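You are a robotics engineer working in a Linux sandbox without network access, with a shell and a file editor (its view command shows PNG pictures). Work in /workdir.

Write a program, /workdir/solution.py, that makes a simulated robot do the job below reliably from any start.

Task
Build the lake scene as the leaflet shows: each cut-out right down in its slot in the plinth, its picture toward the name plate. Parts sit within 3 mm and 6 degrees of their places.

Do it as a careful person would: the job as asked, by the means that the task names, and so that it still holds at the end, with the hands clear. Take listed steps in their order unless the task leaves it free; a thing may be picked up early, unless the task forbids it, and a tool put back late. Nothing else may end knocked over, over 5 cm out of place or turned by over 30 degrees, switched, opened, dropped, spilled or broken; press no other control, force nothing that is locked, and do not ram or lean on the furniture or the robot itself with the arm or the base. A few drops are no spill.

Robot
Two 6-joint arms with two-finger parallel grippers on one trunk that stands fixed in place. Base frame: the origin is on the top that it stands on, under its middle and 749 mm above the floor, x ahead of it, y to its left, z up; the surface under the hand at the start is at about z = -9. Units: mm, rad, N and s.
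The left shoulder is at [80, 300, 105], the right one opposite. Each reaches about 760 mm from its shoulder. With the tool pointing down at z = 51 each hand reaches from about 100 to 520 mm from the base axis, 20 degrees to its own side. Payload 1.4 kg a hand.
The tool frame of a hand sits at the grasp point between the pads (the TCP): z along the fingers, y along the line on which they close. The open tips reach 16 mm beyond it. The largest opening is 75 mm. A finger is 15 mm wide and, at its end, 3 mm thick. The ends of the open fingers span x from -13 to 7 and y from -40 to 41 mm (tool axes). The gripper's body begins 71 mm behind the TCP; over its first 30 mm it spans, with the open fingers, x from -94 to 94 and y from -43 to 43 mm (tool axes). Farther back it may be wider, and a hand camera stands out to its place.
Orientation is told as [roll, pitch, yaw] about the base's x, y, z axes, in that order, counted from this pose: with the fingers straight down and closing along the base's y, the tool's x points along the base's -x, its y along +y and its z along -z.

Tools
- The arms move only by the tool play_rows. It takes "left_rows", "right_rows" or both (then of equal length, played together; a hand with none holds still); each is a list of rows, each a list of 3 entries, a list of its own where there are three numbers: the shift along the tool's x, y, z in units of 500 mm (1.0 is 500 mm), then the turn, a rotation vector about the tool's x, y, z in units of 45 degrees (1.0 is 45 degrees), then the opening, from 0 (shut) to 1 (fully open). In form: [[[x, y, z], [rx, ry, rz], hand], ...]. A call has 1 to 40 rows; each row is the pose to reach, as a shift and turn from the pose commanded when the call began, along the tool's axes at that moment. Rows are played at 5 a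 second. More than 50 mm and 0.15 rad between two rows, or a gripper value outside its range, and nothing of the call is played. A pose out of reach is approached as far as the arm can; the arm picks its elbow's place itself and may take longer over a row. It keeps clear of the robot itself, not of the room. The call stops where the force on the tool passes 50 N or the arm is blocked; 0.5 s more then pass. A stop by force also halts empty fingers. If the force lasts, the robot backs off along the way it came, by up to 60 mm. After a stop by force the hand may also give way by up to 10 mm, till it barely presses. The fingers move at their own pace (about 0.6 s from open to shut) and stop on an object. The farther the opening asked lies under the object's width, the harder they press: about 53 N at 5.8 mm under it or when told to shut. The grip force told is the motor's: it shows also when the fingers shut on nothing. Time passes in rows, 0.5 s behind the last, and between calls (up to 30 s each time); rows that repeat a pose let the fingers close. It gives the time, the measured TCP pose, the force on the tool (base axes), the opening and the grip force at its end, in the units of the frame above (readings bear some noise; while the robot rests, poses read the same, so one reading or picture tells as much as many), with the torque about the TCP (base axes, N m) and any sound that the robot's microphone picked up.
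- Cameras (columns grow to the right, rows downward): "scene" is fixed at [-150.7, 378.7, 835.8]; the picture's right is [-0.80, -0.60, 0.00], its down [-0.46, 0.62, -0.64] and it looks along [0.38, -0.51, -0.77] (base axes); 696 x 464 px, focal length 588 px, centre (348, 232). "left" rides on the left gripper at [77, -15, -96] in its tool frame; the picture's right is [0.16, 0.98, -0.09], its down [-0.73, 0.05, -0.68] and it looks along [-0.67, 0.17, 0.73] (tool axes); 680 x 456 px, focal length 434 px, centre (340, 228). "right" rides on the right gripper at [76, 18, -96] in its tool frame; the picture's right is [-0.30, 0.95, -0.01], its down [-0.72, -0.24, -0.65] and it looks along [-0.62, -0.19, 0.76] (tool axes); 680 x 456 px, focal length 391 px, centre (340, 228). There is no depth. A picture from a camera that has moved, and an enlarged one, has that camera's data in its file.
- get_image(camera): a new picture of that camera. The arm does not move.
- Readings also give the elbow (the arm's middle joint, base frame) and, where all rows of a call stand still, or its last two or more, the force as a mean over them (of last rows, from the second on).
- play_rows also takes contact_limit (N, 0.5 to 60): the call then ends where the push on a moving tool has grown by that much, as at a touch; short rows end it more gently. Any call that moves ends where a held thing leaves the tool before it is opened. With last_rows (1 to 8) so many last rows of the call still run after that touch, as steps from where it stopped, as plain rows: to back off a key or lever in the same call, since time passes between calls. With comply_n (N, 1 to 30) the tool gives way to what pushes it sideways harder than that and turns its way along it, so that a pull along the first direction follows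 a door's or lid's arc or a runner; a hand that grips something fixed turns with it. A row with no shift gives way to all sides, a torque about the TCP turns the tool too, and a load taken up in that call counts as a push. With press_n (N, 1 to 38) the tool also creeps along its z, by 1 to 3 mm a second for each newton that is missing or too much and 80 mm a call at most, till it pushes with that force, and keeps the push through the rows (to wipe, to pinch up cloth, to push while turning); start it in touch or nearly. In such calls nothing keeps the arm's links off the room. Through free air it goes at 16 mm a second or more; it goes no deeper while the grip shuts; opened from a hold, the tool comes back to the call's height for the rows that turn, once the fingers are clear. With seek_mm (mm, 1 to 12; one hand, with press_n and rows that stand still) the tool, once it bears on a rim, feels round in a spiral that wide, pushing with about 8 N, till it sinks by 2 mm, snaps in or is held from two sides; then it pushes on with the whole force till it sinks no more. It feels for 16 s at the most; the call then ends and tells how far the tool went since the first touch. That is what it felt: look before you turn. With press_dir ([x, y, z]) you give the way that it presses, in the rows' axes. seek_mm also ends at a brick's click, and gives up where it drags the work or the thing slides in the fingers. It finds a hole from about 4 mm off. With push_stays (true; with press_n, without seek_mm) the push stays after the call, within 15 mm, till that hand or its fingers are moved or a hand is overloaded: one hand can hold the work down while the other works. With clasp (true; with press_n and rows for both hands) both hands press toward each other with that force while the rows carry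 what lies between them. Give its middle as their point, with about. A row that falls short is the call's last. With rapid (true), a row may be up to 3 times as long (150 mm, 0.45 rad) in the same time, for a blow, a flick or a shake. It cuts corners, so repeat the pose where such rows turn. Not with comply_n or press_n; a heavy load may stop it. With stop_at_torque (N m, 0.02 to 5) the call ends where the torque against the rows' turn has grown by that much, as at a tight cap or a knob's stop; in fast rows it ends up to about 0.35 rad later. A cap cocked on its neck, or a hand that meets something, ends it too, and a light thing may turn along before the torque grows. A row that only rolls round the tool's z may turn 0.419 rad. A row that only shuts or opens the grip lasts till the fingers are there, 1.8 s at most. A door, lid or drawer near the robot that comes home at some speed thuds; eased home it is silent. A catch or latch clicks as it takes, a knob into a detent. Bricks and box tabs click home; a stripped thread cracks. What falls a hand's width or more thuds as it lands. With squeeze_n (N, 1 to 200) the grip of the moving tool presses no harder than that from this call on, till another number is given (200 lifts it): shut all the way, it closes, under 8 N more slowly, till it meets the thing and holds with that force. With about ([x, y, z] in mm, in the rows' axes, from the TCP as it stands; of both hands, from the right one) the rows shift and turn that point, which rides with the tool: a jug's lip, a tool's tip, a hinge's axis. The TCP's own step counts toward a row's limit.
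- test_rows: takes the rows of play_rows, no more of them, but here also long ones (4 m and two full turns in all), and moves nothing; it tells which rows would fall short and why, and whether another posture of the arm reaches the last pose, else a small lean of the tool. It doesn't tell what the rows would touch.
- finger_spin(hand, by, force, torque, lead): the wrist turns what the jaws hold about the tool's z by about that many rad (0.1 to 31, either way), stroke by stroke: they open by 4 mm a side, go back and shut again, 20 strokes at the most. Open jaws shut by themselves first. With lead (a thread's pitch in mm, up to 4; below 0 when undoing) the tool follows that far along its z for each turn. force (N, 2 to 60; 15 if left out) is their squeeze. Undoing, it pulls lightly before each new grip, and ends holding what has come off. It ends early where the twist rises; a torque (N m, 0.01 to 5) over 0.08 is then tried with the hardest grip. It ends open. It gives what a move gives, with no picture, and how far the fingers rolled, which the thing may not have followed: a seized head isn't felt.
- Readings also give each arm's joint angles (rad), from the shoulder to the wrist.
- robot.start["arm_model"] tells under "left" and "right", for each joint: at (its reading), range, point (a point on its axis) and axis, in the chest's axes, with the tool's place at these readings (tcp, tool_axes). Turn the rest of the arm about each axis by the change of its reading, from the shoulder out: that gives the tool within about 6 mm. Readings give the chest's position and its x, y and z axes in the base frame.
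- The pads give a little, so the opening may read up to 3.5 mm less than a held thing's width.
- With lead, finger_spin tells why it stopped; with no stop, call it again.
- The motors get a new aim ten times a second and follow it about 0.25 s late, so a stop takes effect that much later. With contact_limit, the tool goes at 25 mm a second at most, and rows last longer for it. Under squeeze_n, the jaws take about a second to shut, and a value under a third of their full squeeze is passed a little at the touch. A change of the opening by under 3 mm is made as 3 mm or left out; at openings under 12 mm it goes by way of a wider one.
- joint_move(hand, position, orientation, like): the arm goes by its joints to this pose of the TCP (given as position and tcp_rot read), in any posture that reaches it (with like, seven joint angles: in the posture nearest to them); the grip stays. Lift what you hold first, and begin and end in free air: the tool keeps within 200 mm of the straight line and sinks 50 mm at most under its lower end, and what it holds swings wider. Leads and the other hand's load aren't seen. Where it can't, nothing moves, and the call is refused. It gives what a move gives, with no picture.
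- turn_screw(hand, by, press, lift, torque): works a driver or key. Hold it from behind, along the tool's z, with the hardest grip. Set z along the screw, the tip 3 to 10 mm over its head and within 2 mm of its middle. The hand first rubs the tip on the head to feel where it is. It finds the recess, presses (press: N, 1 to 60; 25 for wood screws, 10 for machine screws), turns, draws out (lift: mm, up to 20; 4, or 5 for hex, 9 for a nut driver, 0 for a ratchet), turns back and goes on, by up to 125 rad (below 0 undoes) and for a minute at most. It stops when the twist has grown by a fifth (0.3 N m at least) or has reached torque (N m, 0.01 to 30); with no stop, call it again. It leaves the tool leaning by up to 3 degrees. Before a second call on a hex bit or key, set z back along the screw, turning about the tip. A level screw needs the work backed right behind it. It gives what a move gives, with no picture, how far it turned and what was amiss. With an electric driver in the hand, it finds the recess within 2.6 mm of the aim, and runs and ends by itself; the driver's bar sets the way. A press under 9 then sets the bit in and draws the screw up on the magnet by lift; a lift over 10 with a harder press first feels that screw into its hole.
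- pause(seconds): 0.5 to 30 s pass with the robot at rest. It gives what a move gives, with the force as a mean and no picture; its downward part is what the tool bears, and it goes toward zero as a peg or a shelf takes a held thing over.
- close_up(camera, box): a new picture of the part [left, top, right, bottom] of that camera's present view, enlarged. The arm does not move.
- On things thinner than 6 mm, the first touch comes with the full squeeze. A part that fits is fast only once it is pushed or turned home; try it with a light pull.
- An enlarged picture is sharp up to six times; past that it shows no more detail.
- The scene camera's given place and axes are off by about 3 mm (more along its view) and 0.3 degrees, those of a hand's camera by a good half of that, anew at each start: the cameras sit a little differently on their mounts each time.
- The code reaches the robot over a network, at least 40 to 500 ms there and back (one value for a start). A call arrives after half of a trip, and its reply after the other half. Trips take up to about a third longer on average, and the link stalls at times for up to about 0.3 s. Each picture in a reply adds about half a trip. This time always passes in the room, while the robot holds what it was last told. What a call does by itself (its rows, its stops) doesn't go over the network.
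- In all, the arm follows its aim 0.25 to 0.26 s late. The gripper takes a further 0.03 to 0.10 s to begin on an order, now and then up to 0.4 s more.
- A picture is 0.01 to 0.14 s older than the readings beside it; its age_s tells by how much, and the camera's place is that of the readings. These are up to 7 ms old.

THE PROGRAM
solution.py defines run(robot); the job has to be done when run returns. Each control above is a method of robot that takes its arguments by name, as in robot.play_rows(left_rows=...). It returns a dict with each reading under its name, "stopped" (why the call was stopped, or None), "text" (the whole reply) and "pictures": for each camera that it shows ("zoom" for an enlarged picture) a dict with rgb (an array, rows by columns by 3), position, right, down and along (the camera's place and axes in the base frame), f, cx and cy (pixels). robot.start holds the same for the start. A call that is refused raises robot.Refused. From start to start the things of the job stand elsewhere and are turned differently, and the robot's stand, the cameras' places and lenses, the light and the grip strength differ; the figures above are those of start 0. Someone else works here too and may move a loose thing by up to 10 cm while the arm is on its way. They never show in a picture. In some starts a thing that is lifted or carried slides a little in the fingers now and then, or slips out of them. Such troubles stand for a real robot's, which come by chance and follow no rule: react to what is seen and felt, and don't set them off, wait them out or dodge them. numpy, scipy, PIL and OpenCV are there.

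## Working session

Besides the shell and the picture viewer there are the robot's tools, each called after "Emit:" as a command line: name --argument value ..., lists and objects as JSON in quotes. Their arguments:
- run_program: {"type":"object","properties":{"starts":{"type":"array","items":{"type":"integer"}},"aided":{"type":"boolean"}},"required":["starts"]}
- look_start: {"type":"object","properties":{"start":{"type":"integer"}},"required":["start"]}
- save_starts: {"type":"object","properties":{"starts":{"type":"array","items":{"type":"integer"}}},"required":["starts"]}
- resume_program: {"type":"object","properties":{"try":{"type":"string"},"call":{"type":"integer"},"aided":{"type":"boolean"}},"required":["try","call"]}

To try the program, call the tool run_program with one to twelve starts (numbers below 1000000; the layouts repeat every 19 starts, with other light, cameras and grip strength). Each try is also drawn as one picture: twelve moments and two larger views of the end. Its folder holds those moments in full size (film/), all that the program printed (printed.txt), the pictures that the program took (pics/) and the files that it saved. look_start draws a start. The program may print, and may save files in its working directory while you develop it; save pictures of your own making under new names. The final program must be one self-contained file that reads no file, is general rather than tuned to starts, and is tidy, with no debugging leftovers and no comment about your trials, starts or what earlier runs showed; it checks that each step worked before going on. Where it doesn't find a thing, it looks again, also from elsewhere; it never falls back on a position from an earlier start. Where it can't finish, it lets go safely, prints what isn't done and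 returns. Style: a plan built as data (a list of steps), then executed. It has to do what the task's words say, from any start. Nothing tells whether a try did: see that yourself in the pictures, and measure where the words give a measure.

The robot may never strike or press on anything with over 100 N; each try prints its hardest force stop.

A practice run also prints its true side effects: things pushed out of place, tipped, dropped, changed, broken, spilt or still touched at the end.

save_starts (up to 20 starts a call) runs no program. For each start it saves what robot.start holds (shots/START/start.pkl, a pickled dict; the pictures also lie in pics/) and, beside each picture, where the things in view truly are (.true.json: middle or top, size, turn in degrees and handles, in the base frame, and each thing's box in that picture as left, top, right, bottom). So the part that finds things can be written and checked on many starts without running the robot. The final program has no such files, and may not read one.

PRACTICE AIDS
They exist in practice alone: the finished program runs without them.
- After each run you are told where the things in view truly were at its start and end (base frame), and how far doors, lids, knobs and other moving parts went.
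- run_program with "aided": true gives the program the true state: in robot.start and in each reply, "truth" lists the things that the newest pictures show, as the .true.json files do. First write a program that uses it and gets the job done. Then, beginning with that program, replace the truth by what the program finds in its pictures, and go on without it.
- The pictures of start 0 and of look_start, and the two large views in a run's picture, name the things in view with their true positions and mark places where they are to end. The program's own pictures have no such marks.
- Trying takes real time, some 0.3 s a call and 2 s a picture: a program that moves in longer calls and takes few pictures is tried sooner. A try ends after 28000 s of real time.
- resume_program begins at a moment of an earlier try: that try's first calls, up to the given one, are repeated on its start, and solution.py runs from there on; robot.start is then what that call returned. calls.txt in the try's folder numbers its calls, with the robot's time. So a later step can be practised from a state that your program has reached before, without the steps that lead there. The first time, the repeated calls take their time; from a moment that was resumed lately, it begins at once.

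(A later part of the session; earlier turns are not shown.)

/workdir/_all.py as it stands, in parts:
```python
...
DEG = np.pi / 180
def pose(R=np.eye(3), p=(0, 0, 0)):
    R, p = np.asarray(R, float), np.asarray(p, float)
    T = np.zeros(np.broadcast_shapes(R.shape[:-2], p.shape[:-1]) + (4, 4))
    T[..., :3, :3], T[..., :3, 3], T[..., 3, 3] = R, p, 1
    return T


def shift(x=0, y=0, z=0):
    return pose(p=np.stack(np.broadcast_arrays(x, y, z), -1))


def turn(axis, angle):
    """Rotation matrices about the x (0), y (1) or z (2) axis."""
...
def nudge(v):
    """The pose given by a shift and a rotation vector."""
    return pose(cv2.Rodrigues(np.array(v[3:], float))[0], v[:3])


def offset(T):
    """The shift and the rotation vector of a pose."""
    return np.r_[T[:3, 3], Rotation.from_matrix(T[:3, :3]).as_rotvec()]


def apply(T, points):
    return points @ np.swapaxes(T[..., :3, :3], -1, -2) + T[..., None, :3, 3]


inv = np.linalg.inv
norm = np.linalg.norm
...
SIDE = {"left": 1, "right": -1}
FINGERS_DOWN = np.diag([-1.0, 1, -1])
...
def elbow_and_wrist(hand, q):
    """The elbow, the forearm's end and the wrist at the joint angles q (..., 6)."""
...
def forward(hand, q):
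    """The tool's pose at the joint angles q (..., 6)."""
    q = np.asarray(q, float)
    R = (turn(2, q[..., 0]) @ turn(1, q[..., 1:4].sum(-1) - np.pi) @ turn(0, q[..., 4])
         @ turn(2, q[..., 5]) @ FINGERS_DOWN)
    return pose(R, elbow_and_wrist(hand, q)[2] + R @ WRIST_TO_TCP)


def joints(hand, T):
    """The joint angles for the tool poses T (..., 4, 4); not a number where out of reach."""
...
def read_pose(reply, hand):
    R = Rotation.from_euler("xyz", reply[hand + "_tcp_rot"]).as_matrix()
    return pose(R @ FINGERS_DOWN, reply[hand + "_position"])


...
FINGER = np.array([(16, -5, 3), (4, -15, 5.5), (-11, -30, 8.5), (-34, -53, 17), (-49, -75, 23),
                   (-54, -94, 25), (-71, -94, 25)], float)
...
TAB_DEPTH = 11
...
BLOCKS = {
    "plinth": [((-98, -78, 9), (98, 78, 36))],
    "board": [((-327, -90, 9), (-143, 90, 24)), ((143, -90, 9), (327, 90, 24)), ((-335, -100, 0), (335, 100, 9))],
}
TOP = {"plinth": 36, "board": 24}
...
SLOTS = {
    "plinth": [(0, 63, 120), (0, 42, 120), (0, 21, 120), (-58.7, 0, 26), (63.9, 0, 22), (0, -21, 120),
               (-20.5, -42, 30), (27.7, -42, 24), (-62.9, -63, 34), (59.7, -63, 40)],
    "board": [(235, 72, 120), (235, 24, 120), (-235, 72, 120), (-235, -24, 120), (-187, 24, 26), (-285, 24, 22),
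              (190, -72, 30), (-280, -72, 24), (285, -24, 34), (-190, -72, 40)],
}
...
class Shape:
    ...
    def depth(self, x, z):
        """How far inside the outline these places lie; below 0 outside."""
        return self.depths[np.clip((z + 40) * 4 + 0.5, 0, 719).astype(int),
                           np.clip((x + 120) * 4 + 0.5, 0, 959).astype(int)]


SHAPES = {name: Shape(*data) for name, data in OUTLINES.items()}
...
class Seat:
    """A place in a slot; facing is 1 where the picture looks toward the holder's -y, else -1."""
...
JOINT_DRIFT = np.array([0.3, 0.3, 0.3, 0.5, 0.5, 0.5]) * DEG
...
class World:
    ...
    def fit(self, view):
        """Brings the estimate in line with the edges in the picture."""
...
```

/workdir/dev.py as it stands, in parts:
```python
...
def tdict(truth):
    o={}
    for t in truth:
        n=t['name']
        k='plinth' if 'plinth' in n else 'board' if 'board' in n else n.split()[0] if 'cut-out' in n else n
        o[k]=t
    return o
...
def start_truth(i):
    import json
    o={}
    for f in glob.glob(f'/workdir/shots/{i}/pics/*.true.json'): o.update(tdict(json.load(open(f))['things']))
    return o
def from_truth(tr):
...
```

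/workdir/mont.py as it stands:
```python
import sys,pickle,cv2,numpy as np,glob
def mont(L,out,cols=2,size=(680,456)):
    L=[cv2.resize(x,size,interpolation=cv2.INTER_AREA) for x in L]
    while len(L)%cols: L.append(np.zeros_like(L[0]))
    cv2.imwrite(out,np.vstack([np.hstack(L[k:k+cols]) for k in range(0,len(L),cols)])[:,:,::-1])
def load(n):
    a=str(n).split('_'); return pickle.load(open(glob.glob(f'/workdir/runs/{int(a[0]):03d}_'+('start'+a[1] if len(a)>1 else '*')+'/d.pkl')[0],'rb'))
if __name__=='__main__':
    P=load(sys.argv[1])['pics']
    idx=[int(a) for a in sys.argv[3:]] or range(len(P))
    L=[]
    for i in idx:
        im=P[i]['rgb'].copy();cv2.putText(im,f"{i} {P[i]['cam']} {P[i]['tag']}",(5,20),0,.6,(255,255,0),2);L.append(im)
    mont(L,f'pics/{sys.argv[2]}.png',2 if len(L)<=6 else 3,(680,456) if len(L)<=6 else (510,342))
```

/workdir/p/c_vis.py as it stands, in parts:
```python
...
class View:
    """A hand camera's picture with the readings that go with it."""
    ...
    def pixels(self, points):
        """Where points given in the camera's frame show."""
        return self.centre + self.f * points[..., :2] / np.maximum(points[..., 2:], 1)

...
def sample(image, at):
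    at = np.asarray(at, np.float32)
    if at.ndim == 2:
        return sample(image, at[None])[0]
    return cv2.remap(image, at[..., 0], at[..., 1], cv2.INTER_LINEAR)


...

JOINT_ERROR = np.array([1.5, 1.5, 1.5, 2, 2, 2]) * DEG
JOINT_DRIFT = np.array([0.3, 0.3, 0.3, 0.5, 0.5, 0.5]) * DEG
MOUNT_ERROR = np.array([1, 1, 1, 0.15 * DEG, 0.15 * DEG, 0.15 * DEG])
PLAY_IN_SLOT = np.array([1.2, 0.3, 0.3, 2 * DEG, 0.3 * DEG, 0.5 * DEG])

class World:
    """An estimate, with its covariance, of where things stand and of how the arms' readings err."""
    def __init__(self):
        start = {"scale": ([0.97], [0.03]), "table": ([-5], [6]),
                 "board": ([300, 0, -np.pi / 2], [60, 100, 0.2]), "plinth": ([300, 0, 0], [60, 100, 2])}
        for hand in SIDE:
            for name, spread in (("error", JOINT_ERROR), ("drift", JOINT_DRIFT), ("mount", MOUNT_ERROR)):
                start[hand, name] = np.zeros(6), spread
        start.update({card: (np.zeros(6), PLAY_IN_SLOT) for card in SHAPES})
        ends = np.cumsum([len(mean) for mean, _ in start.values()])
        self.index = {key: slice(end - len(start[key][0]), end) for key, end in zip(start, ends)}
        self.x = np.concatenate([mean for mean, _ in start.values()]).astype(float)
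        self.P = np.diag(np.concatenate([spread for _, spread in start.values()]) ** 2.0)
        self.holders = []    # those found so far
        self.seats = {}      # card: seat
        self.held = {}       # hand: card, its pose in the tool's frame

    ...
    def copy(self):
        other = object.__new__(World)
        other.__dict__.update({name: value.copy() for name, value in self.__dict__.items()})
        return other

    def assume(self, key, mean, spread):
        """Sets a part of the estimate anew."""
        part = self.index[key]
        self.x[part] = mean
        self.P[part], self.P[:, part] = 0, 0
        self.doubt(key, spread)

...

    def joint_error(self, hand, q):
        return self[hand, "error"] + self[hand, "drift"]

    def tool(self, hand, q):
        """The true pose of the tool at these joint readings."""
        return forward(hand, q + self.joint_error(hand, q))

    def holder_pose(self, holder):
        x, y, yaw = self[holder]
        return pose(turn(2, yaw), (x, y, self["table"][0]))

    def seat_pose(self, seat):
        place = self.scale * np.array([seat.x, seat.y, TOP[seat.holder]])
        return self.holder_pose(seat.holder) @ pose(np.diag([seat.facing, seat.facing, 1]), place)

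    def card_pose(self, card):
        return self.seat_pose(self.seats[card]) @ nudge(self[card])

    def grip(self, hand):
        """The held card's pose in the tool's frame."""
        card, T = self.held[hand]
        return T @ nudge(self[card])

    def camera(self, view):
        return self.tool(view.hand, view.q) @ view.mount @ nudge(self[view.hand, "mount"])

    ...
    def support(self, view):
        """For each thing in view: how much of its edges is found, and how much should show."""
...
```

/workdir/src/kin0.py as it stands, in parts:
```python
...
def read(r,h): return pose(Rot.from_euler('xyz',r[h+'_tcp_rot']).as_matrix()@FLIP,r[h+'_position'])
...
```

View /workdir/pics/m1.png

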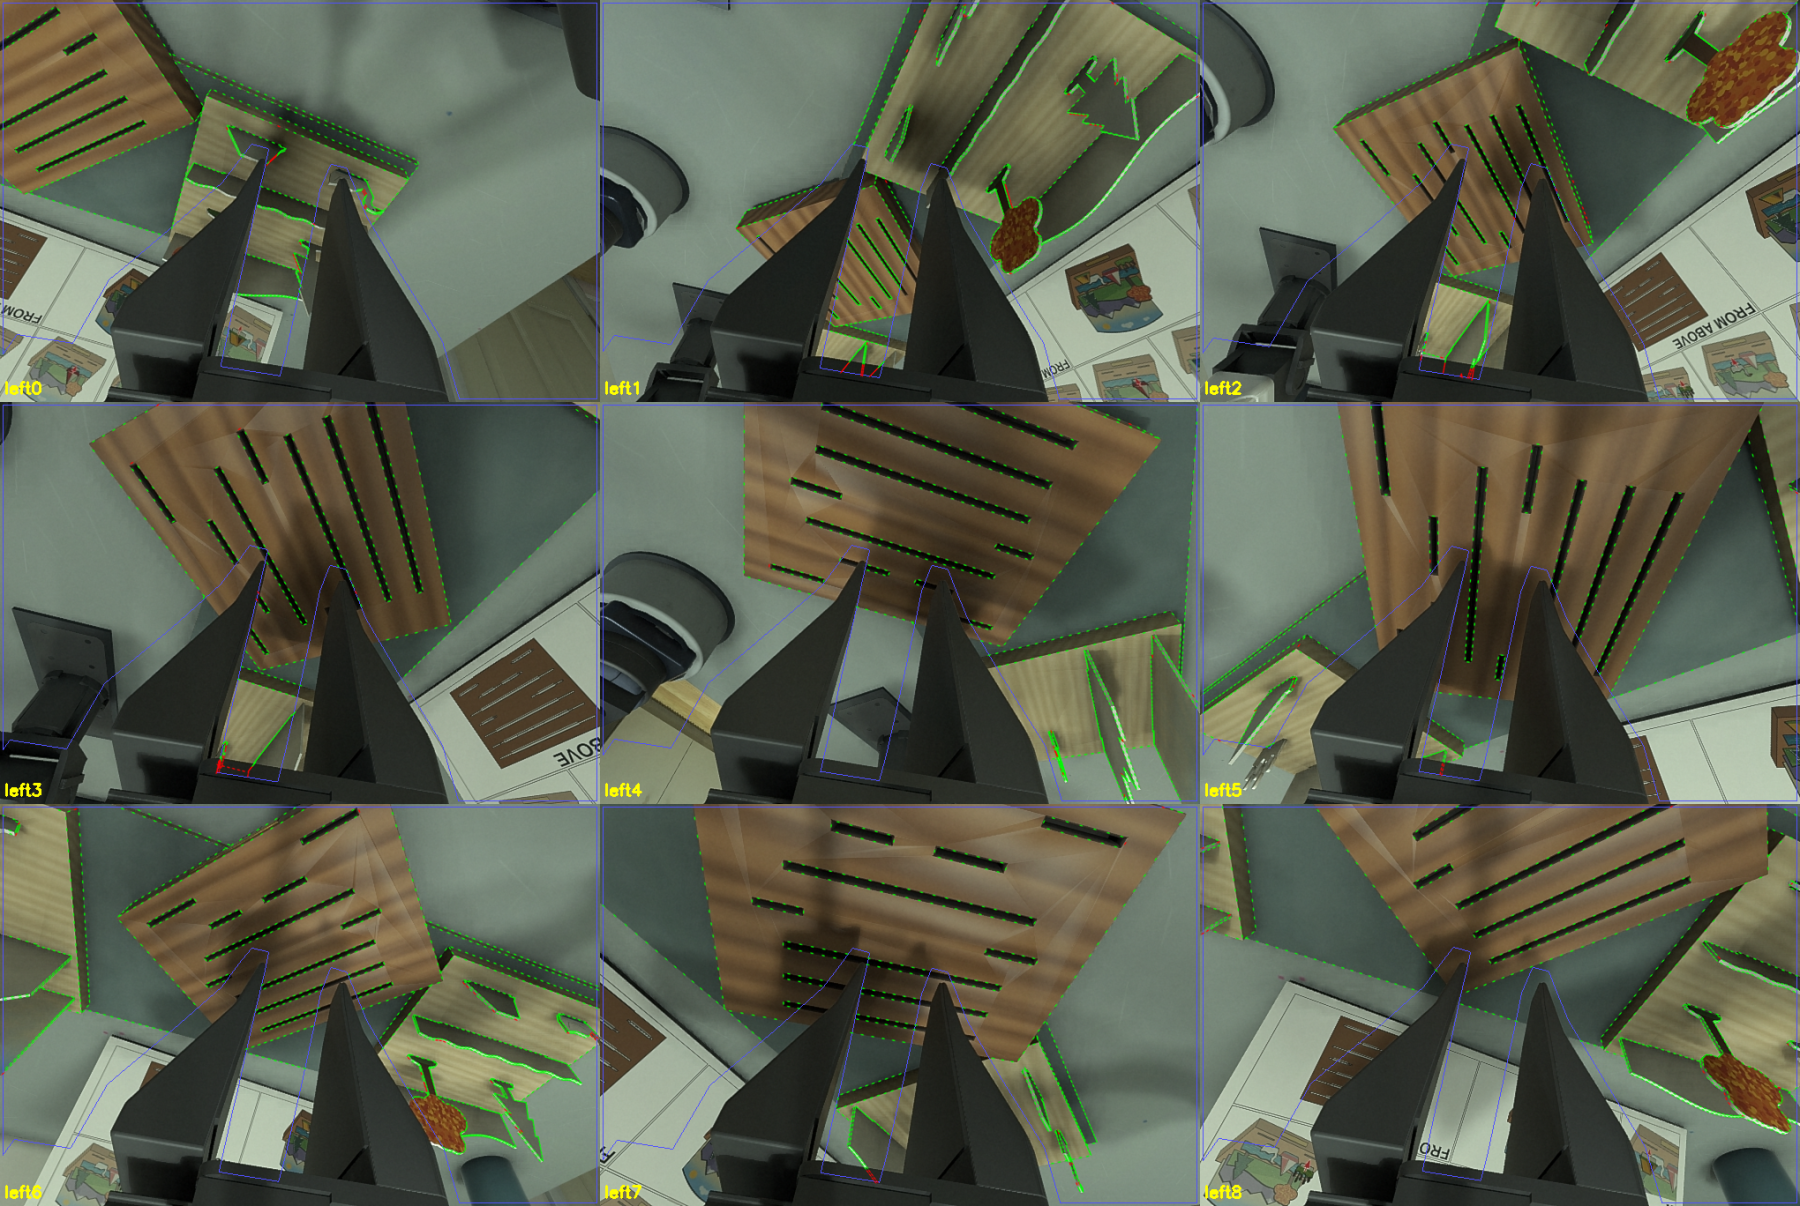

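```bash
cd /workdir && cat > an3.py <<'EOF'
from dev import *
D={}
for run in ('6_4','6_13','6_6','6_7'):
  P=load(run)['pics'];tr=start_truth(int(run.split('_')[1]))
  for p in P[:20]:
    if p['truth']: tr.update(tdict(p['truth']))
  w=from_truth(tr)
  for h in SIDE:
    pics=[p for p in P if p['tag']=='cal' and p['cam']==h]
    for k in [2,3,6,5,9,0,1]:
        p=pics[k];v=View(h,p,p['state']);w.assume((h,'drift'),np.zeros(6),JOINT_DRIFT*2);w.fit(v)
    for k,p in enumerate(pics):
        v=View(h,p,p['state']);u=w.copy()
        for key in ('scale','table','board','plinth'): u.assume(key,u[key].copy(),np.zeros(len(u[key])))
        u.assume((h,'drift'),np.zeros(6),JOINT_DRIFT*3);u.fit(v)
        s=u.support(v);q=sum(s[k] for k in('board','plinth') if k in s)
        if q[0]/q[1]>.7: D.setdefault((run,h),[]).append((v.q,u.camera(v)@inv(v.mount)))
        else: print('bad',run,h,k,q)
pickle.dump(D,open('cal.pkl','wb'))
EOF
python3 an3.py
cat > an4.py <<'EOF'
from dev import *
from scipy.optimize import least_squares
D=pickle.load(open('cal.pkl','rb'))
def model(h,q,x):
    e,f,wr=elbow_and_wrist(h,q);r=lambda p:np.hypot(p[0]-60,p[1]-300*SIDE[h])
    dq=x[:6]*DEG+x[18:24]*DEG*(q-np.array([0,.2,1.5,1.4,0,0]))
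    dq[1]+=x[24]*DEG*(r(wr)-300)/300; dq[2]+=x[25]*DEG*(r(wr)-r(e)-250)/250
    B=shift(60,300*SIDE[h],0)
    return B@nudge(np.r_[x[6:9],x[9:12]*DEG])@inv(B)@forward(h,q+dq)@nudge(np.r_[x[12:15],x[15:18]*DEG])
base=np.r_[[2]*6,[1e-3]*6,1,1,1,.15,.15,.15,[1e-3]*8]
def var(**k):
    s=base.copy()
    if k.get('b'): s[6:12]=[4,4,4,.5,.5,.5]
    if k.get('t'): s[12:18]=[3,3,3,2,2,2]
    if k.get('g'): s[18:24]=1
    if k.get('s'): s[24:]=2
    return s
for nm in ('','b','t','g','s','bt','bs','bg','bts','btg'):
  sg=var(**{c:1 for c in nm});R=[]
  for (run,h),L in D.items():
    f=lambda x,L=L:np.array([offset(inv(model(h,q,x))@T)/[1,1,1,DEG,DEG,DEG] for q,T in L])
    r=least_squares(lambda x:np.r_[(f(x*sg)/[.5,.5,.5,.12,.12,.12]).ravel(),x],np.zeros(26))
    R.append(f(r.x*sg))
    if nm=='btg': x=r.x*sg;print(run,h,x[:6],x[6:12],x[12:18],x[18:24],R[-1].std(0))
  print(nm,np.sqrt((np.vstack(R)**2).mean(0)))
EOF
python3 an4.py
```

```text
 [2.01 1.78 1.31 0.29 0.28 0.15]
b [0.47 0.36 0.28 0.1  0.09 0.15]
t [2.   1.76 1.26 0.28 0.28 0.15]
g [1.15 1.12 0.75 0.25 0.29 0.3 ]
s [1.96 1.73 0.75 0.25 0.29 0.15]
bt [0.46 0.35 0.28 0.1  0.09 0.15]
bs [0.45 0.31 0.28 0.08 0.09 0.15]
bg [0.44 0.3  0.27 0.08 0.09 0.11]
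bts [0.44 0.3  0.28 0.08 0.09 0.15]
6_4 left [ 0.03  0.38  0.6   0.17 -1.13  1.36] [ 4.87  2.54 -0.16 -0.13 -0.64  0.  ] [ 1.31 -2.71 -0.2   0.03  0.09 -0.43] [-0.06  0.27 -0.06 -0.23  0.   -0.08] [0.43 0.25 0.22 0.06 0.06 0.08]
6_4 right [-0.46  0.59 -0.41  0.44  1.81 -0.87] [ 0.33 -3.06  0.03  0.04 -0.76 -0.03] [ 0.65  1.36 -0.82  0.03 -0.15  0.41] [ 0.04  0.56  0.25 -0.11 -0.09 -0.1 ] [0.31 0.34 0.23 0.05 0.09 0.08]
6_13 left [-0.14  1.36  0.18  1.93  1.05 -1.95] [12.32 -3.32  0.33 -0.38 -1.35 -0.01] [ 1.29  0.85  0.47 -0.    0.03  1.66] [-0.02  0.22  0.1  -0.96 -0.05 -0.08] [0.5  0.34 0.22 0.08 0.11 0.1 ]
6_13 right [ 0.91  1.04  0.04 -1.09 -3.41  0.29] [-2.11  5.23  0.59  0.61 -1.46  0.06] [ 0.92 -1.65  0.26  0.01  0.08  0.28] [-0.01  0.36  0.07 -0.02  0.03 -0.04] [0.34 0.23 0.33 0.08 0.06 0.09]
6_6 left [-0.44  0.67  0.17 -2.08  0.2   0.96] [-5.43  2.15 -0.67 -0.11 -0.95 -0.03] [-1.14 -2.79  0.48 -0.   -0.18 -0.  ] [-0.21  0.22  0.04  0.04 -0.   -0.16] [0.45 0.29 0.2  0.07 0.1  0.15]
6_6 right [-0.73  1.34  0.29  1.18  1.69  0.61] [ 8.26  0.3   1.33  0.38 -1.6  -0.05] [-0.05  1.13 -1.19 -0.17 -0.08 -1.  ] [ 0.36  0.41 -0.02 -0.54  0.01 -0.16] [0.61 0.32 0.42 0.1  0.08 0.13]
6_7 left [ 0.79  0.2  -0.22  0.25 -0.25  0.79] [-1.88 -0.02  0.06  0.01 -0.33  0.05] [ 3.09  0.21  0.03 -0.26  0.01 -0.86] [ 0.17  0.36 -0.34 -0.11  0.07 -0.22] [0.25 0.23 0.22 0.05 0.05 0.06]
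6_7 right [ 0.14  0.71  1.02  3.29 -1.06  1.75] [19.91  3.99 -0.52 -0.01 -1.3   0.01] [ 1.45  0.85  0.47  0.1   0.01 -2.04] [-0.04  0.16  0.11  0.13  0.12 -0.03] [0.5  0.32 0.28 0.12 0.14 0.12]
btg [0.44 0.29 0.27 0.08 0.09 0.11]
```

```bash
cd /workdir && python3 - <<'EOF'
s=open('p/c_vis.py').read()
s=s.replace('''JOINT_ERROR = np.array([1.5, 1.5, 1.5, 2, 2, 2]) * DEG
JOINT_DRIFT = np.array([0.3, 0.3, 0.3, 0.5, 0.5, 0.5]) * DEG
MOUNT_ERROR = np.array([1, 1, 1, 0.15 * DEG, 0.15 * DEG, 0.15 * DEG])
''','''BASE_ERROR = np.array([10, 6, 3, 0.5 * DEG, 1.1 * DEG, 0.2 * DEG])
JOINT_ERROR = np.array([0.7, 0.9, 0.6, 1.8, 1.8, 1.6]) * DEG
JOINT_DRIFT = np.array([0.15, 0.15, 0.15, 0.25, 0.25, 0.3]) * DEG   # the part that changes with posture
MOUNT_ERROR = np.array([1.5, 1.5, 1.5, 0.17 * DEG, 0.17 * DEG, 0.17 * DEG])
''')
s=s.replace('''(("error", JOINT_ERROR), ("drift", JOINT_DRIFT), ("mount", MOUNT_ERROR)):''','''(("base", BASE_ERROR), ("joints", JOINT_ERROR), ("drift", JOINT_DRIFT),
                                 ("mount", MOUNT_ERROR)):''')
s=s.replace('''    def joint_error(self, hand, q):
        return self[hand, "error"] + self[hand, "drift"]

''','')
s=s.replace('''        return forward(hand, q + self.joint_error(hand, q))
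''','''        return nudge(self[hand, "base"]) @ forward(hand, q + self[hand, "joints"] + self[hand, "drift"])

    def readings(self, hand, T):
        """The joint readings at which the tool truly has this pose."""
        return joints(hand, inv(nudge(self[hand, "base"])) @ T) - self[hand, "joints"] - self[hand, "drift"]
''')
open('p/c_vis.py','w').write(s)
EOF
python3 - <<'EOF'
import pickle,json,numpy as np,sys
sys.path.insert(0,'/workdir')
from dev import *
d=pickle.load(open('/workdir/shots/0/start.pkl','rb'))
for h in SIDE: print([ (np.round(j['range'],3).tolist()) for j in (d['arm_model'][h]['joints'] if 'joints' in d['arm_model'][h] else [])], d['arm_model'][h].keys())
for i in range(19):
    tr=start_truth(i);w=from_truth(tr);B=inv(w.holder_pose('board'));s=w.scale
    o=[]
    for k,t in tr.items():
        if k in SHAPES or k=='board': continue
        p=apply(B,np.array([t['centre']],float))[0]
        if norm(p)<700: o.append(f"{k.split()[-1]}({p[0]:.0f},{p[1]:.0f} yaw{(t['yaw']-tr['board']['yaw']+180)%360-180:.0f} {t['size'][1]:.0f}x{t['size'][2]:.0f})")
    print(i,'%.2f'%s,tr['board']['centre'][:2],tr['board']['yaw'],' '.join(o))
EOF
```

```text
[] dict_keys(['at', 'range', 'point', 'axis', 'slides', 'tcp', 'tool_axes'])
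[] dict_keys(['at', 'range', 'point', 'axis', 'slides', 'tcp', 'tool_axes'])
0 0.93 [262.0, -57.0] -85.0 plinth(6,-34 yaw58 145x25) leaflet(38,271 yaw7 188x259)
1 0.95 [300.0, 6.0] -91.0 plinth(-11,-3 yaw-4 148x26) bottle(463,15 yaw131 38x139) leaflet(-55,247 yaw-6 178x245)
2 0.99 [324.0, -72.0] -86.0 plinth(7,4 yaw175 155x27) leaflet(38,270 yaw9 191x263) bottle(-309,329 yaw69 38x139)
3 0.95 [306.0, -111.0] -83.0 plinth(1,1 yaw-8 148x26) leaflet(-35,257 yaw-10 189x261)
4 1.00 [291.0, -50.0] -97.0 plinth(-18,-54 yaw47 156x27) pot(-437,221 yaw2 76x95) leaflet(-84,259 yaw-6 202x278)
5 1.00 [316.0, -87.0] -95.0 plinth(26,-43 yaw-94 156x27) leaflet(-30,268 yaw-5 206x284)
6 0.95 [322.0, 46.0] -96.0 plinth(-0,1 yaw-8 148x26) leaflet(-96,266 yaw-4 199x275) bottle(-472,-95 yaw-110 38x139) bottle(-434,-216 yaw-111 38x139)
7 0.98 [284.0, -141.0] -95.0 plinth(34,12 yaw-91 153x26) leaflet(-51,279 yaw4 193x265)
8 0.97 [316.0, -144.0] -93.0 plinth(-8,-3 yaw-3 152x26) pot(232,199 yaw-172 76x95) bottle(-464,253 yaw9 38x139) leaflet(-111,264 yaw2 201x277)
9 0.98 [318.0, -15.0] -90.0 plinth(-23,-8 yaw2 153x27) leaflet(-5,267 yaw-7 179x246)
10 1.00 [318.0, -54.0] -90.0 plinth(15,-42 yaw-120 155x27) pot(-454,7 yaw158 76x95) leaflet(4,251 yaw2 197x272) bottle(363,333 yaw-50 42x175)
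11 0.99 [312.0, -53.0] -88.0 plinth(-32,-24 yaw7 155x27) bottle(419,-152 yaw14 38x139) leaflet(-71,250 yaw5 181x250)
12 0.95 [315.0, 19.0] -89.0 plinth(-9,-39 yaw-122 148x26) bottle(-454,104 yaw67 42x175) leaflet(-46,265 yaw6 206x284) bottle(286,310 yaw-45 38x139)
13 0.94 [292.0, -84.0] -96.0 plinth(-24,-27 yaw-8 146x25) leaflet(-108,271 yaw-14 192x265)
14 0.94 [311.0, -27.0] -89.0 plinth(16,2 yaw-3 146x25) bottle(-215,196 yaw140 38x139) leaflet(97,257 yaw5 196x270) bottle(466,-58 yaw-136 38x139)
15 0.94 [307.0, -29.0] -95.0 plinth(-2,-42 yaw97 147x25) bottle(-408,12 yaw-153 38x139) bottle(485,130 yaw-76 42x175) leaflet(49,243 yaw-6 194x267) pot(-473,-120 yaw-115 76x95)Traceback (most recent call last):
  File "<stdin>", line 7, in <module>
  File "/workdir/dev.py", line 21, in from_truth
    w=World();b=tr['board'];s=b['size'][0]/670
                ~~^^^^^^^^^
KeyError: 'board'
```

```bash
cd /workdir && cat > p/e_plan.py <<'EOF'
# ---------------------------------------------------------------- planning

LOWEST = np.array([-130, -70, 24, -86, -80, -116]) * DEG    # joint ranges, with a little to spare
HIGHEST = np.array([130, 100, 160, 86, 80, 116]) * DEG
PARKED = {hand: np.array([55 * side, -25, 95, 60, 0, 0]) * DEG for hand, side in SIDE.items()}
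PAD = np.array([1.0, 0, 10])    # the middle of the pads in the tool's frame
AMPLE = 35.0                    # more room than this counts for nothing


def spare_range(q):
    """How far the joints are from the nearest end of their range."""
    return np.nan_to_num(np.minimum(q - LOWEST, HIGHEST - q), nan=-1).min(-1)


def gripper_balls(opening, spacing):
    """The gripper with its camera as balls (x, y, z, radius) in the tool's frame."""
    balls = []
    for z in np.r_[np.arange(16, -50, -spacing), -54, -71]:
        back, thick = (np.interp(-z, -FINGER[:, 0], FINGER[:, k]) for k in (1, 2))
        balls += [(x, side * (opening / 2 + thick), z, 0) for side in (-1, 1)
                  for x in np.linspace(back, 7, 2 + int((7 - back) / (1.5 * spacing)))]
    balls += [(x, y, -84, 14) for x in (-82, -56, -30, -4) for y in (-31, 0, 31)]
    balls += [(-44, 0, z, 42) for z in (-120, -165)]
    return np.array(balls + [(92, y, -108, 24) for y in (-16, 16)] + [(45, 0, -125, 22)], float)


def card_balls(world, card, grip):
    outline = SHAPES[card].outline
    points = np.concatenate([outline[cv2.convexHull(outline.astype(np.float32), returnPoints=False)[:, 0]],
                             SHAPES[card].edges[::9, 0, ::2]])
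    points = apply(grip, world.scale * np.insert(points, 1, 0, axis=1))
    return np.c_[points, np.ones(len(points))]


def box_distance(points, low, high):
    beyond = np.maximum(low - points, points - high)
    return norm(np.maximum(beyond, 0), axis=-1) + np.minimum(beyond.max(-1), 0)


def room(world, poses, balls, ignore=None):
    """The free room round the balls at each of the tool's poses."""
    s, points = world.scale, apply(poses, balls[:, :3]).reshape(-1, 3)
    radii = np.resize(balls[:, 3], len(points))
    # Beside and behind the board stand other things and the leaflet; the robot's mast is at the origin.
    x, y, z = apply(inv(world.holder_pose("board")), points).T
    free = np.minimum.reduce([z, np.maximum(np.minimum(335 * s + 70 - abs(x), 100 * s + 75 - y), z - 175),
                              np.maximum(100 * s + 35 + 0.3 * z - y, z - 290),
                              np.hypot(points[:, 0], points[:, 1]) - 70, AMPLE + radii])
    low = np.flatnonzero(z - radii < 160 + AMPLE)
    for holder in world.holders:
        near = low[z[low] - radii[low] < TOP[holder] + AMPLE]
        local = apply(inv(world.holder_pose(holder)), points[near])
        for corners in s * np.array(BLOCKS[holder]):
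            free[near] = np.minimum(free[near], box_distance(local, *corners))
    points, radii = points[low], radii[low]
    for card in world.seats.keys() - {ignore}:
        T = inv(world.card_pose(card))
        near = abs(points @ T[1, :3] + T[1, 3]) - radii < AMPLE
        x, y, z = apply(T, points[near]).T
        outside = np.maximum(np.maximum(-s * SHAPES[card].depth(x / s, z / s), abs(x) - 88), z - 118)
        free[low[near]] = np.minimum(free[low[near]], np.hypot(y, np.maximum(outside, 0)) - 1)
    return (free.reshape(poses.shape[:-2] + (-1,)) - balls[:, 3]).min(-1)


def subdivide(path, pieces):
    """Splits each leg of the paths (..., corners, 6) into equal pieces."""
    share = np.arange(pieces)[:, None] / pieces
    legs = path[..., :-1, None, :] * (1 - share) + path[..., 1:, None, :] * share
    return np.concatenate([legs.reshape(path.shape[:-2] + (-1, 6)), path[..., -1:, :]], -2)


def find_path(world, hand, start, goal, balls):
    """Joint readings that lead from start to goal with much room all round, or None."""
    def rooms(paths):
        return room(world, world.tool(hand, paths), balls)

    def cost(paths, pieces):
        steps = subdivide(paths, pieces)
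        free, length = rooms(steps), norm(np.gradient(steps, axis=-2) * (3, 3, 3, 2.5, 2, 1.2), axis=-1)
        return (np.sum(length * (1 + 40 * (1 - free / AMPLE) ** 3), -1) + 2 * np.sum(length ** 2, -1)
                + 3 * np.maximum(needed + 2 - free.min(-1), 0))

    rng = np.random.default_rng(0)
    needed = min(11, rooms(np.array([start, goal])).min() - 2)
    line = np.linspace(start, goal, 5)
    if rooms(subdivide(line, 12)).min() >= min(25, rooms(line[[0, -1]]).min() - 1):
        return subdivide(line, 20)
    for boldness in (0.1, 0.2, 0.3, 0.3, 0.4):
        arch = np.outer([0, 0.8, 1, 0.8, 0], [0, -1, -0.2, -0.4, 0, 0])
        best = (line + np.linspace(0, 3 * boldness, 6)[:, None, None] * arch)
        for spread in np.geomspace(boldness, 0.02, round(6 + 30 * boldness)):
            paths = np.repeat(best, 7, axis=0)
            paths[1:, 1:-1] += rng.normal(size=(41, 3, 6)) * spread * (rng.random((41, 3, 1)) < 0.6)
            paths[:, 1:-1] = np.clip(paths[:, 1:-1], LOWEST + 2 * DEG, HIGHEST - 2 * DEG)
            best = paths[np.argsort(cost(paths, round(5 + 20 * boldness)))[:6]]
        if rooms(subdivide(best[0], 40)).min() >= needed:
            return subdivide(best[0], 20)
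    return None


def grasps(card, scale):
    """Ways to hold a card by its faces: the tool's poses in the card's frame, and their drawbacks."""
    shape, poses, costs = SHAPES[card], [], []
    heights = np.arange(shape.height, 12, -1.0)
    places = np.arange(-48, 49, 8.0) if shape.tab > 100 else np.arange(-12, 13, 3.0)
    for x in places:
        cover = np.mean([shape.depth(np.full(len(heights), x + dx), heights + dz) > 0
                         for dx in (-6, -3, 0, 3, 6) for dz in (-6, -3, 0, 3, 6)], 0)
        if cover.max() < 0.6:
            continue
        highest = heights[np.argmax(cover >= min(0.96, cover.max()))]
        for z, lean, way in itertools.product({highest, max(highest - 6, heights[-1])}, range(-32, 33, 8), (0, 1)):
            R = turn(2, way * np.pi) @ turn(1, lean * DEG) @ FINGERS_DOWN
            poses.append(pose(R, scale * np.array([x, 0, z]) - R @ PAD))
            costs.append(0.3 * (x / 45) ** 2 + 0.3 * (lean / 30) ** 2 + 1.5 * (1 - cover.max())
                         + 0.05 * (z == highest))
    return np.array(poses), np.array(costs)


def clear_rise(world, card, grasp):
    """How far the open fingers have to rise from this grasp to be clear of the card."""
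    return max(world.scale * SHAPES[card].height - apply(grasp, PAD[None])[0, 2] + 16, HOVER)


HOVER = TAB_DEPTH + 14    # a card is this far above its seat at both ends of its way


@dataclass
class Transfer:
    hand: str
    grasp: np.ndarray
    target: Seat
    key: tuple


def free_seats(world, card):
    """Where the card can be stood for a change of grip."""
    taken = [seat for other, seat in world.seats.items() if other != card]
    for holder, slots in SLOTS.items():
        for x, y, tab in slots:
            spare = (tab - SHAPES[card].tab) / 2
            if spare >= 0 and not any((t.holder, t.y) == (holder, y) and abs(t.x - x) < tab / 2 for t in taken):
                for dx, facing in itertools.product((0, 5 - spare, spare - 5) if spare > 20 else (0,), (1, -1)):
                    yield Seat(holder, x + dx, y, facing)


def find_route(world, card, goal, barred=()):
    """The best chain of transfers that brings the card to the goal, or None."""
    poses, drawbacks = grasps(card, world.scale)
    rises = np.array([[0, HOVER / 2, clear_rise(world, card, T)] for T in poses])
    balls = gripper_balls(NARROW, 8)

    def seat_costs(seat):
        tools = world.seat_pose(seat) @ shift(z=rises) @ poses[:, None]
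        spare = np.array([spare_range(world.readings(hand, tools)).min(-1) for hand in SIDE]) / DEG
        usable = (spare > 1).any(0)
        free = np.full(len(poses), -99.0)
        if usable.any():
            free[usable] = room(world, tools[usable], balls, ignore=card).min(-1)
        costs = 0.4 * np.maximum(1 - spare / 6, 0) ** 2 + 0.5 * np.maximum(1 - free / 6, 0) ** 2
        return np.where((spare > 1) & (free > -4), costs, np.inf)

    start = world.seats[card]
    costs = {seat: seat_costs(seat) for seat in (start, goal)}

    def link(a, b):
        total = 1 + drawbacks + costs[a] + costs[b]
        for source, target, *which in barred:
            if (source, target) == (a, b):
                total[tuple(which)] = np.inf
        h, k = np.unravel_index(np.argmin(total), total.shape)
        return total[h, k], Transfer(list(SIDE)[h], poses[k], b, (a, b, h, k))

    direct = link(start, goal)
    if direct[0] < 2.1:
        return [direct[1]]
    costs.update({seat: seat_costs(seat) for seat in free_seats(world, card) if seat not in costs})
    links = {(a, b): link(a, b) for a in costs for b in costs}
    routes = {b: (links[start, b][0], [links[start, b][1]]) for b in costs}
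    for _, ((a, b), (cost, transfer)) in itertools.product(range(3), links.items()):
        if routes[a][0] + cost < routes[b][0]:
            routes[b] = routes[a][0] + cost, routes[a][1] + [transfer]
    return routes[goal][1] if routes[goal][0] < np.inf else None


NARROW = 7.0


def viewpoints(world, hand, lens, targets, toward):
    """Joint readings, best first, from which the camera sees the targets from about the given side."""
    rng = np.random.default_rng(1)
    q = rng.uniform(np.array([-90, -50, 30, 30, -35, -110]) * DEG, np.array([90, 40, 130, 82, 35, 110]) * DEG,
                    (30000, 6))
    tools = world.tool(hand, q)
    cameras = tools @ lens.mount
    away = cameras[:, :3, 3] - targets.mean(0)
    distance = norm(away, axis=1)
    merit = 4 * away @ toward / norm(toward) / distance - distance / 250 - tools[:, 2, 2]
    for target in targets:
        merit += 5 / len(targets) * sample(lens.clear, lens.pixels(apply(inv(cameras), target[None])[:, 0]))
    lowest = apply(tools, np.array([(0, 0, 16), (115, 0, -90), (-94, 0, -54)]))[..., 2].min(1)
    merit[(lowest < 190) | (tools[:, 0, 3] > 400) | (tools[:, 0, 3] < 150)] = -np.inf
    best = np.argsort(-merit)[:60]
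    return q[best[room(world, tools[best], gripper_balls(0, 20)) > 25]] if "board" in world.holders else q[best]

EOF
cat > t_route.py <<'EOF'
from dev import *
GOAL={c:Seat('plinth',*SLOTS['plinth'][k][:2],1) for k,c in enumerate(SHAPES)}
def desc(w,c,t,a):
    G=t.grasp;p=apply(G,PAD[None])[0]/w.scale;lean=np.degrees(np.arcsin(G[2,0]))
    b=gripper_balls(NARROW,8)
    fr=[room(w,w.seat_pose(s)@G,b,ignore=c) for s in(a,t.target)]
    return f"{t.hand[0]}({p[0]:.0f},{p[2]:.0f},{lean:.0f}|{min(fr):.0f})"+('' if t.target==GOAL[c] else f">{t.target.holder[0]}{t.target.x:.0f},{t.target.y}")
if __name__=='__main__':
  for i in [int(a) for a in sys.argv[2:]] or range(19):
    tr=start_truth(i)
    if 'board' not in tr or 'plinth' not in tr: continue
    w=from_truth(tr);o=[];t0=time.time();n=0
    for c in SHAPES:
        r=find_route(w,c,GOAL[c])
        if r is None: o.append(c+':NONE');w.seats[c]=GOAL[c];continue
        s=c[:3]+':'
        for t in r:
            a=w.seats.pop(c);s+=desc(w,c,t,a);n+=1
            if sys.argv[1]=='p':
                qa,qb=[w.readings(t.hand,w.seat_pose(x)@shift(z=HOVER)@t.grasp) for x in(a,t.target)]
                b=np.vstack([gripper_balls(2,18),card_balls(w,c,inv(t.grasp))])
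                p=find_path(w,t.hand,qa,qb,b)
                s+='[FAIL]' if p is None else '[%.0f]'%room(w,w.tool(t.hand,p),b).min()
            w.seats[c]=t.target
        o.append(s)
    print(i,n,'%.0fs'%(time.time()-t0),' '.join(o),flush=True)
EOF
python3 t_route.py n
```

```text
0 10 1s sky:r(16,104,16|35) mou:r(32,73,-8|2) hil:r(0,42,-24|7) map:r(3,81,-16|11) pin:r(0,60,-32|4) lak:r(8,18,-16|6) boa:r(0,36,0|13) swa:r(3,15,-16|6) ree:r(6,13,0|6) ten:r(-3,26,0|6)
1 11 2s sky:r(0,105,-24|10) mou:r(32,73,-8|1) hil:l(-16,45,-8|7) map:l(0,81,-8|29) pin:l(0,60,-16|19) lak:l(-8,12,-8|5) boa:r(0,36,0|27)>b235,72r(0,36,-8|13) swa:l(3,13,0|6) ree:r(6,13,-8|6) ten:l(0,20,0|11)
2 13 3s sky:r(40,100,-16|35) mou:r(-8,47,0|0) hil:l(0,42,-16|6) map:r(0,81,-24|35)>b235,24r(0,81,-8|31) pin:l(0,60,0|23)>b-235,72l(0,60,-16|20) lak:r(0,12,-16|5) boa:r(0,36,0|12) swa:l(3,13,0|7)>b-235,72l(3,13,-16|5) ree:r(6,13,0|7) ten:l(9,17,-8|10)
3 13 2s sky:r(-32,102,0|35)>b235,72r(0,105,16|35) mou:r(32,73,-24|1) hil:r(-8,38,-8|4) map:l(0,81,-16|29) pin:r(-9,22,-24|13)>p44,-21r(0,60,0|20) lak:r(8,12,-8|5)>b235,24r(16,16,-16|5) boa:r(0,36,0|13) swa:r(9,13,-8|5) ree:r(6,13,0|6) ten:r(9,17,0|10)
4 11 2s sky:r(-24,104,32|35) mou:r(0,52,8|0) hil:l(-16,45,-8|8) map:l(0,81,-8|31) pin:l(3,53,-16|16) lak:l(-16,12,0|4) boa:r(0,36,0|14) swa:l(12,13,-8|6) ree:r(9,13,-8|5) ten:l(0,20,8|7)>b-235,72l(0,20,-8|11)
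5 10 1s sky:r(-8,105,-8|35) mou:r(24,57,-32|0) hil:r(0,42,-8|6) map:r(0,81,-24|29) pin:l(3,53,8|8) lak:l(16,16,-16|6) boa:r(0,42,0|7) swa:l(3,13,-8|6) ree:r(6,13,0|7) ten:l(0,20,0|10)
6 13 3s sky:r(0,105,-24|10) mou:r(0,52,0|27)>b235,72r(0,52,-16|-1) hil:l(-16,45,0|5) map:l(0,81,8|29) pin:l(0,60,-16|19) lak:l(-8,12,-8|5) boa:r(0,36,-8|27)>p60,-63l(-9,19,0|9) swa:l(3,13,0|6) ree:r(6,13,0|5)>p60,-63l(6,13,0|6) ten:l(0,20,0|11)
7 11 1s sky:r(-8,105,-8|35) mou:r(32,73,-16|1) hil:r(0,42,-8|6) map:r(0,81,-16|29) pin:l(3,53,8|7)>p60,-63r(0,60,0|21) lak:l(8,18,-24|5) boa:r(0,36,0|7) swa:r(12,13,-8|6) ree:r(12,13,0|7) ten:l(0,20,-8|11)
8 14 2s sky:r(-8,105,0|35)>b235,72r(8,105,8|35) mou:l(0,52,-24|12)>p0,-21r(32,67,0|-0) hil:r(0,42,-8|6) map:r(0,81,-16|18) pin:l(6,37,-8|11)>b-187,24r(0,60,-16|11) lak:l(0,12,8|5)>b-235,72l(0,12,-16|5) boa:r(0,36,0|14) swa:r(12,13,-8|6) ree:r(6,13,0|7) ten:r(9,17,0|11)
9 10 1s sky:r(-8,105,-24|21) mou:r(0,52,-16|-0) hil:l(-16,45,-8|7) map:l(0,81,-8|30) pin:l(0,60,-16|20) lak:l(-16,12,0|4) boa:r(-9,19,-8|10) swa:l(3,13,0|6) ree:r(6,13,-8|6) ten:l(6,20,0|13)
10 10 1s sky:r(-32,102,16|35) mou:r(0,52,0|0) hil:l(0,42,-16|5) map:r(0,81,-32|29) pin:l(-12,22,-8|1) lak:l(16,16,-16|6) boa:r(-6,26,0|6) swa:l(3,13,-8|6) ree:r(6,13,0|7) ten:l(0,20,0|10)
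11 11 2s sky:r(-32,102,-24|35) mou:r(8,51,-8|0) hil:l(-16,45,-8|8) map:l(0,81,-8|27) pin:l(6,37,-16|12) lak:l(-16,12,0|4) boa:r(0,36,0|14) swa:l(12,13,-8|6) ree:r(6,13,0|7) ten:r(0,20,-8|7)>b235,72r(0,20,0|10)
12 10 1s sky:r(-16,104,8|35) mou:l(32,73,-8|2) hil:r(-8,38,-8|4) map:l(9,80,-8|25) pin:l(-6,37,0|8) lak:l(16,16,-16|5) boa:r(-9,19,8|6) swa:l(9,13,0|5) ree:r(6,13,-16|5) ten:l(0,20,0|9)
13 12 2s sky:r(-8,105,-16|27) mou:l(0,52,-8|19)>p0,-21r(32,73,-8|2) hil:r(-8,38,-8|5) map:l(-6,82,-8|30) pin:l(-6,37,-16|11) lak:l(-16,17,0|5) boa:r(0,36,0|13) swa:l(3,13,0|6) ree:r(6,13,0|6) ten:r(0,20,-8|12)>b235,72r(0,20,0|9)
14 11 2s sky:r(-16,104,-24|24) mou:r(32,73,-8|2) hil:l(-16,45,-8|7) map:l(-9,82,-8|31) pin:l(3,53,-24|11) lak:l(-16,17,0|5) boa:r(0,36,0|13) swa:l(12,13,-8|2) ree:r(6,13,0|6) ten:l(0,20,0|13)>b-235,72l(0,20,-8|10)
15 11 1s sky:r(0,105,0|35)>b235,72r(-8,105,16|35) mou:l(0,52,-8|-1) hil:r(-16,45,-8|7) map:l(0,81,8|29) pin:l(0,60,-16|19) lak:l(-8,12,-8|5) boa:r(0,36,0|13) swa:l(12,13,-8|3) ree:r(6,13,8|5) ten:l(-3,26,8|3)
17 11 1s sky:r(24,104,8|35) mou:l(16,52,-8|0) hil:r(0,42,-8|6) map:l(0,81,0|35)>b-235,72l(9,80,-16|17) pin:l(3,53,0|2) lak:l(16,16,-16|6) boa:r(0,36,0|14) swa:l(3,13,-8|6) ree:r(9,13,0|6) ten:l(0,20,0|10)
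18 10 1s sky:r(-8,105,-8|35) mou:r(0,52,0|-0) hil:l(0,42,-8|6) map:r(9,80,-24|26) pin:l(3,53,8|7) lak:l(16,12,-16|5) boa:r(6,24,0|7) swa:l(3,13,-8|6) ree:r(6,13,-8|6) ten:l(0,20,0|9)
```

```bash
cd /workdir && export OMP_NUM_THREADS=1; (python3 t_route.py p 0 1 2 3 4 5 6 7 8 > /tmp/a.txt & python3 t_route.py p 9 10 11 12 13 14 15 17 18 > /tmp/b.txt; wait); cat /tmp/a.txt /tmp/b.txt | sed -E 's/\([^)]*\)//g; s/>[bp][-0-9,]*//g'
```

```text
0 10 3s sky:r[14] mou:r[11] hil:r[14] map:r[14] pin:r[14] lak:r[14] boa:r[13] swa:r[9] ree:r[14] ten:r[14]
1 11 3s sky:r[13] mou:r[11] hil:l[14] map:l[14] pin:l[14] lak:l[13] boa:r[14]r[14] swa:l[9] ree:r[14] ten:l[14]
2 13 4s sky:r[13] mou:r[2] hil:l[13] map:r[13]r[13] pin:l[13]l[13] lak:r[10] boa:r[13] swa:l[13]l[9] ree:r[13] ten:l[13]
3 13 4s sky:r[14]r[14] mou:r[11] hil:r[14] map:l[14] pin:r[14]r[14] lak:r[14]r[6] boa:r[14] swa:r[9] ree:r[14] ten:r[14]
4 11 3s sky:r[13] mou:r[5] hil:l[13] map:l[13] pin:l[13] lak:l[11] boa:r[13] swa:l[6] ree:r[5] ten:l[13]l[13]
5 10 1s sky:r[13] mou:r[7] hil:r[13] map:r[13] pin:l[8] lak:l[10] boa:r[13] swa:l[9] ree:r[13] ten:l[13]
6 13 5s sky:r[14] mou:r[14]r[6] hil:l[14] map:l[14] pin:l[14] lak:l[13] boa:r[14]l[14] swa:l[9] ree:r[8]l[13] ten:l[14]
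7 11 2s sky:r[13] mou:r[12] hil:r[13] map:r[13] pin:l[7]r[13] lak:l[5] boa:r[13] swa:r[9] ree:r[12] ten:l[13]
8 14 5s sky:r[13]r[13] mou:l[12]r[9] hil:r[13] map:r[13] pin:l[13]r[13] lak:l[13]l[13] boa:r[13] swa:r[9] ree:r[13] ten:r[13]
9 10 2s sky:r[13] mou:r[5] hil:l[13] map:l[13] pin:l[13] lak:l[11] boa:r[13] swa:l[9] ree:r[13] ten:l[13]
10 10 2s sky:r[13] mou:r[7] hil:l[13] map:r[13] pin:l[1] lak:l[10] boa:r[12] swa:l[9] ree:r[13] ten:l[13]
11 11 4s sky:r[13] mou:r[6] hil:l[13] map:l[13] pin:l[13] lak:l[11] boa:r[13] swa:l[6] ree:r[13] ten:r[13]r[13]
12 10 2s sky:r[14] mou:l[11] hil:r[14] map:l[14] pin:l[8] lak:l[6] boa:r[13] swa:l[9] ree:r[14] ten:l[13]
13 12 4s sky:r[13] mou:l[14]r[11] hil:r[14] map:l[14] pin:l[14] lak:l[12] boa:r[14] swa:l[9] ree:r[14] ten:r[14]r[14]
14 11 3s sky:r[14] mou:r[11] hil:l[14] map:l[14] pin:l[14] lak:l[12] boa:r[14] swa:l[2] ree:r[14] ten:l[14]l[14]
15 11 2s sky:r[14]r[14] mou:l[6] hil:r[13] map:l[14] pin:l[14] lak:l[13] boa:r[14] swa:l[3] ree:r[12] ten:l[5]
17 11 2s sky:r[13] mou:l[7] hil:r[13] map:l[13]l[13] pin:l[13] lak:l[10] boa:r[13] swa:l[9] ree:r[6] ten:l[13]
18 10 2s sky:r[13] mou:r[7] hil:l[13] map:r[13] pin:l[7] lak:l[8] boa:r[13] swa:l[9] ree:r[13] ten:l[13]
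```

```bash
cd /workdir && python3 - <<'EOF'
s=open('p/e_plan.py').read()
s=s.replace('''    radii = np.resize(balls[:, 3], len(points))
''','''    radii = np.resize(balls[:, 3], len(points))
    if "board" not in world.holders:    # keep above all that may stand on the table
        x, _, z = points.T
        free = np.minimum(z - 160, np.maximum(360 + 0.3 * z - x, z - 290)) - radii
        return np.minimum(free, AMPLE).reshape(poses.shape[:-2] + (-1,)).min(-1)
''')
s=s.replace('''    return q[best[room(world, tools[best], gripper_balls(0, 20)) > 25]] if "board" in world.holders else q[best]
''','''    return q[best[room(world, tools[best], gripper_balls(0, 20)) > 25]]
''')
open('p/e_plan.py','w').write(s)
EOF
cat > p/f_arms.py <<'EOF'
# ---------------------------------------------------------------- moving and looking

class Trouble(Exception):
    """A step did not go as planned."""


class Arms:
    """Moves the arms by their joint readings and takes pictures."""

    def __init__(self, robot):
        self.robot, self.reply = robot, robot.start
        self.opening = {hand: robot.start[hand + "_width"] for hand in SIDE}

    def q(self, hand):
        return joints(hand, read_pose(self.reply, hand))

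    def width(self, hand):
        return self.reply[hand + "_width"]

    def play(self, hand, path, **options):
        """One row for each set of joint readings. Tells whether all of them were played."""
        steps = [offset(T) for T in inv(read_pose(self.reply, hand)) @ forward(hand, path)]
        rows = [[(step[:3] / 500).tolist(), (step[3:] / (45 * DEG)).tolist(), min(self.opening[hand] / 75, 1)]
                for step in steps]
        self.reply = self.robot.play_rows(**{hand + "_rows": rows}, **options)
        return not self.reply["stopped"]

    def follow(self, hand, path, stride=40.0, **options):
        """Follows a closely spaced path, at most stride mm a row and slower toward its ends."""
        marks = apply(forward(hand, path), np.vstack([np.zeros(3), np.eye(3)]))
        moved = norm(np.diff(marks[:, 0], axis=0), axis=1)
        turned = norm(np.diff(marks[:, 1:] - marks[:, :1], axis=0), axis=(1, 2)) / np.sqrt(2)
        gone = np.r_[0, np.cumsum(np.maximum(moved, 320 * turned))]
        pace = np.minimum(stride, 8 + 0.5 * np.minimum(gone, gone[-1] - gone))
        count = np.r_[0, np.cumsum(np.diff(gone) / np.minimum(pace[1:], pace[:-1]))]
        ticks = np.linspace(0, count[-1], int(count[-1]) + 2)[1:]
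        rows = np.transpose([np.interp(ticks, count, angles) for angles in np.transpose(path)])
        return all(self.play(hand, part, **options) for part in np.array_split(rows, 1 + len(rows) // 22))

    def set_opening(self, hand, opening, **options):
        self.opening[hand] = opening
        self.play(hand, [self.q(hand)] * 3, **options)

    def view(self, hand):
        reply = self.robot.get_image(camera=hand)
        self.reply = {**self.reply, **reply}
        return View(hand, reply["pictures"][hand], self.reply)

EOF
cat > src/e5.py <<'EOF'
import pickle
def run(robot):
    A=Arms(robot);w=World();out=[]
    for h in SIDE:
        q=A.q(h);A.follow(h,np.linspace(q,q-[0,28*DEG,0,0,0,0],30));A.opening[h]=0
        ok=A.follow(h,np.linspace(A.q(h),PARKED[h],60))
        if not ok or norm(A.q(h)-PARKED[h])>.05: print('park',ok,A.q(h)-PARKED[h])
    r=robot.get_image(camera='scene');truth=r['truth']
    tr={('plinth' if 'plinth' in t['name'] else 'board' if 'board' in t['name'] else 'leaflet' if 'leaflet' in t['name'] else t['name'].split()[0]):t for t in truth}
    if 'leaflet' in tr: robot.close_up(camera='scene',box=tr['leaflet']['box'])
    def shot(h,tag):
        r=robot.get_image(camera=h);p=dict(r['pictures'][h]);p.update(cam=h,tag=tag,truth=r.get('truth'),state={k:v for k,v in {**A.reply,**r}.items() if k not in('pictures','truth')},keys=list(r),before={k:v for k,v in A.reply.items() if k not in('pictures','truth')});out.append(p)
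        for t in r['truth']:
            if 'board' in t['name']: tr['board']=t
    sq=np.array([(x,y,0.) for x in(-1,0,1) for y in(-1,0,1)])
    for h in ('right','left'):
        lens=A.view(h);sg=SIDE[h]
        def go(t,toward,tag):
            q=viewpoints(w,h,lens,t,np.array(toward,float))[0]
            p=find_path(w,h,A.q(h),q,gripper_balls(0,20))
            ok=A.follow(h,p)
            if not ok or norm(A.q(h)-q)>.05: print(tag,ok,A.q(h)-q)
            shot(h,tag)
        for y in (130,0):
            go(sq*(110,150,0)+(290,sg*y,25),(0,0,1),'top')
        b=tr['board'];B=pose(turn(2,b['yaw']*DEG),b['centre'])
        for toward in((-1,0,1),(-.5,.5*sg,1),(-.5,-.5*sg,1)):
            go(apply(B,np.vstack([sq*(90,80,0)+(-sg*228,0,15),[(-sg*228+x,72,110) for x in(-60,0,60)]])),toward,'rack')
        A.follow(h,find_path(w,h,A.q(h),PARKED[h],gripper_balls(0,20)))
    pickle.dump(dict(pics=out,truth=truth),open('d.pkl','wb'))
EOF
cat p/[a-f]_*.py src/e5.py > solution.py
```

```text
(no output)
```

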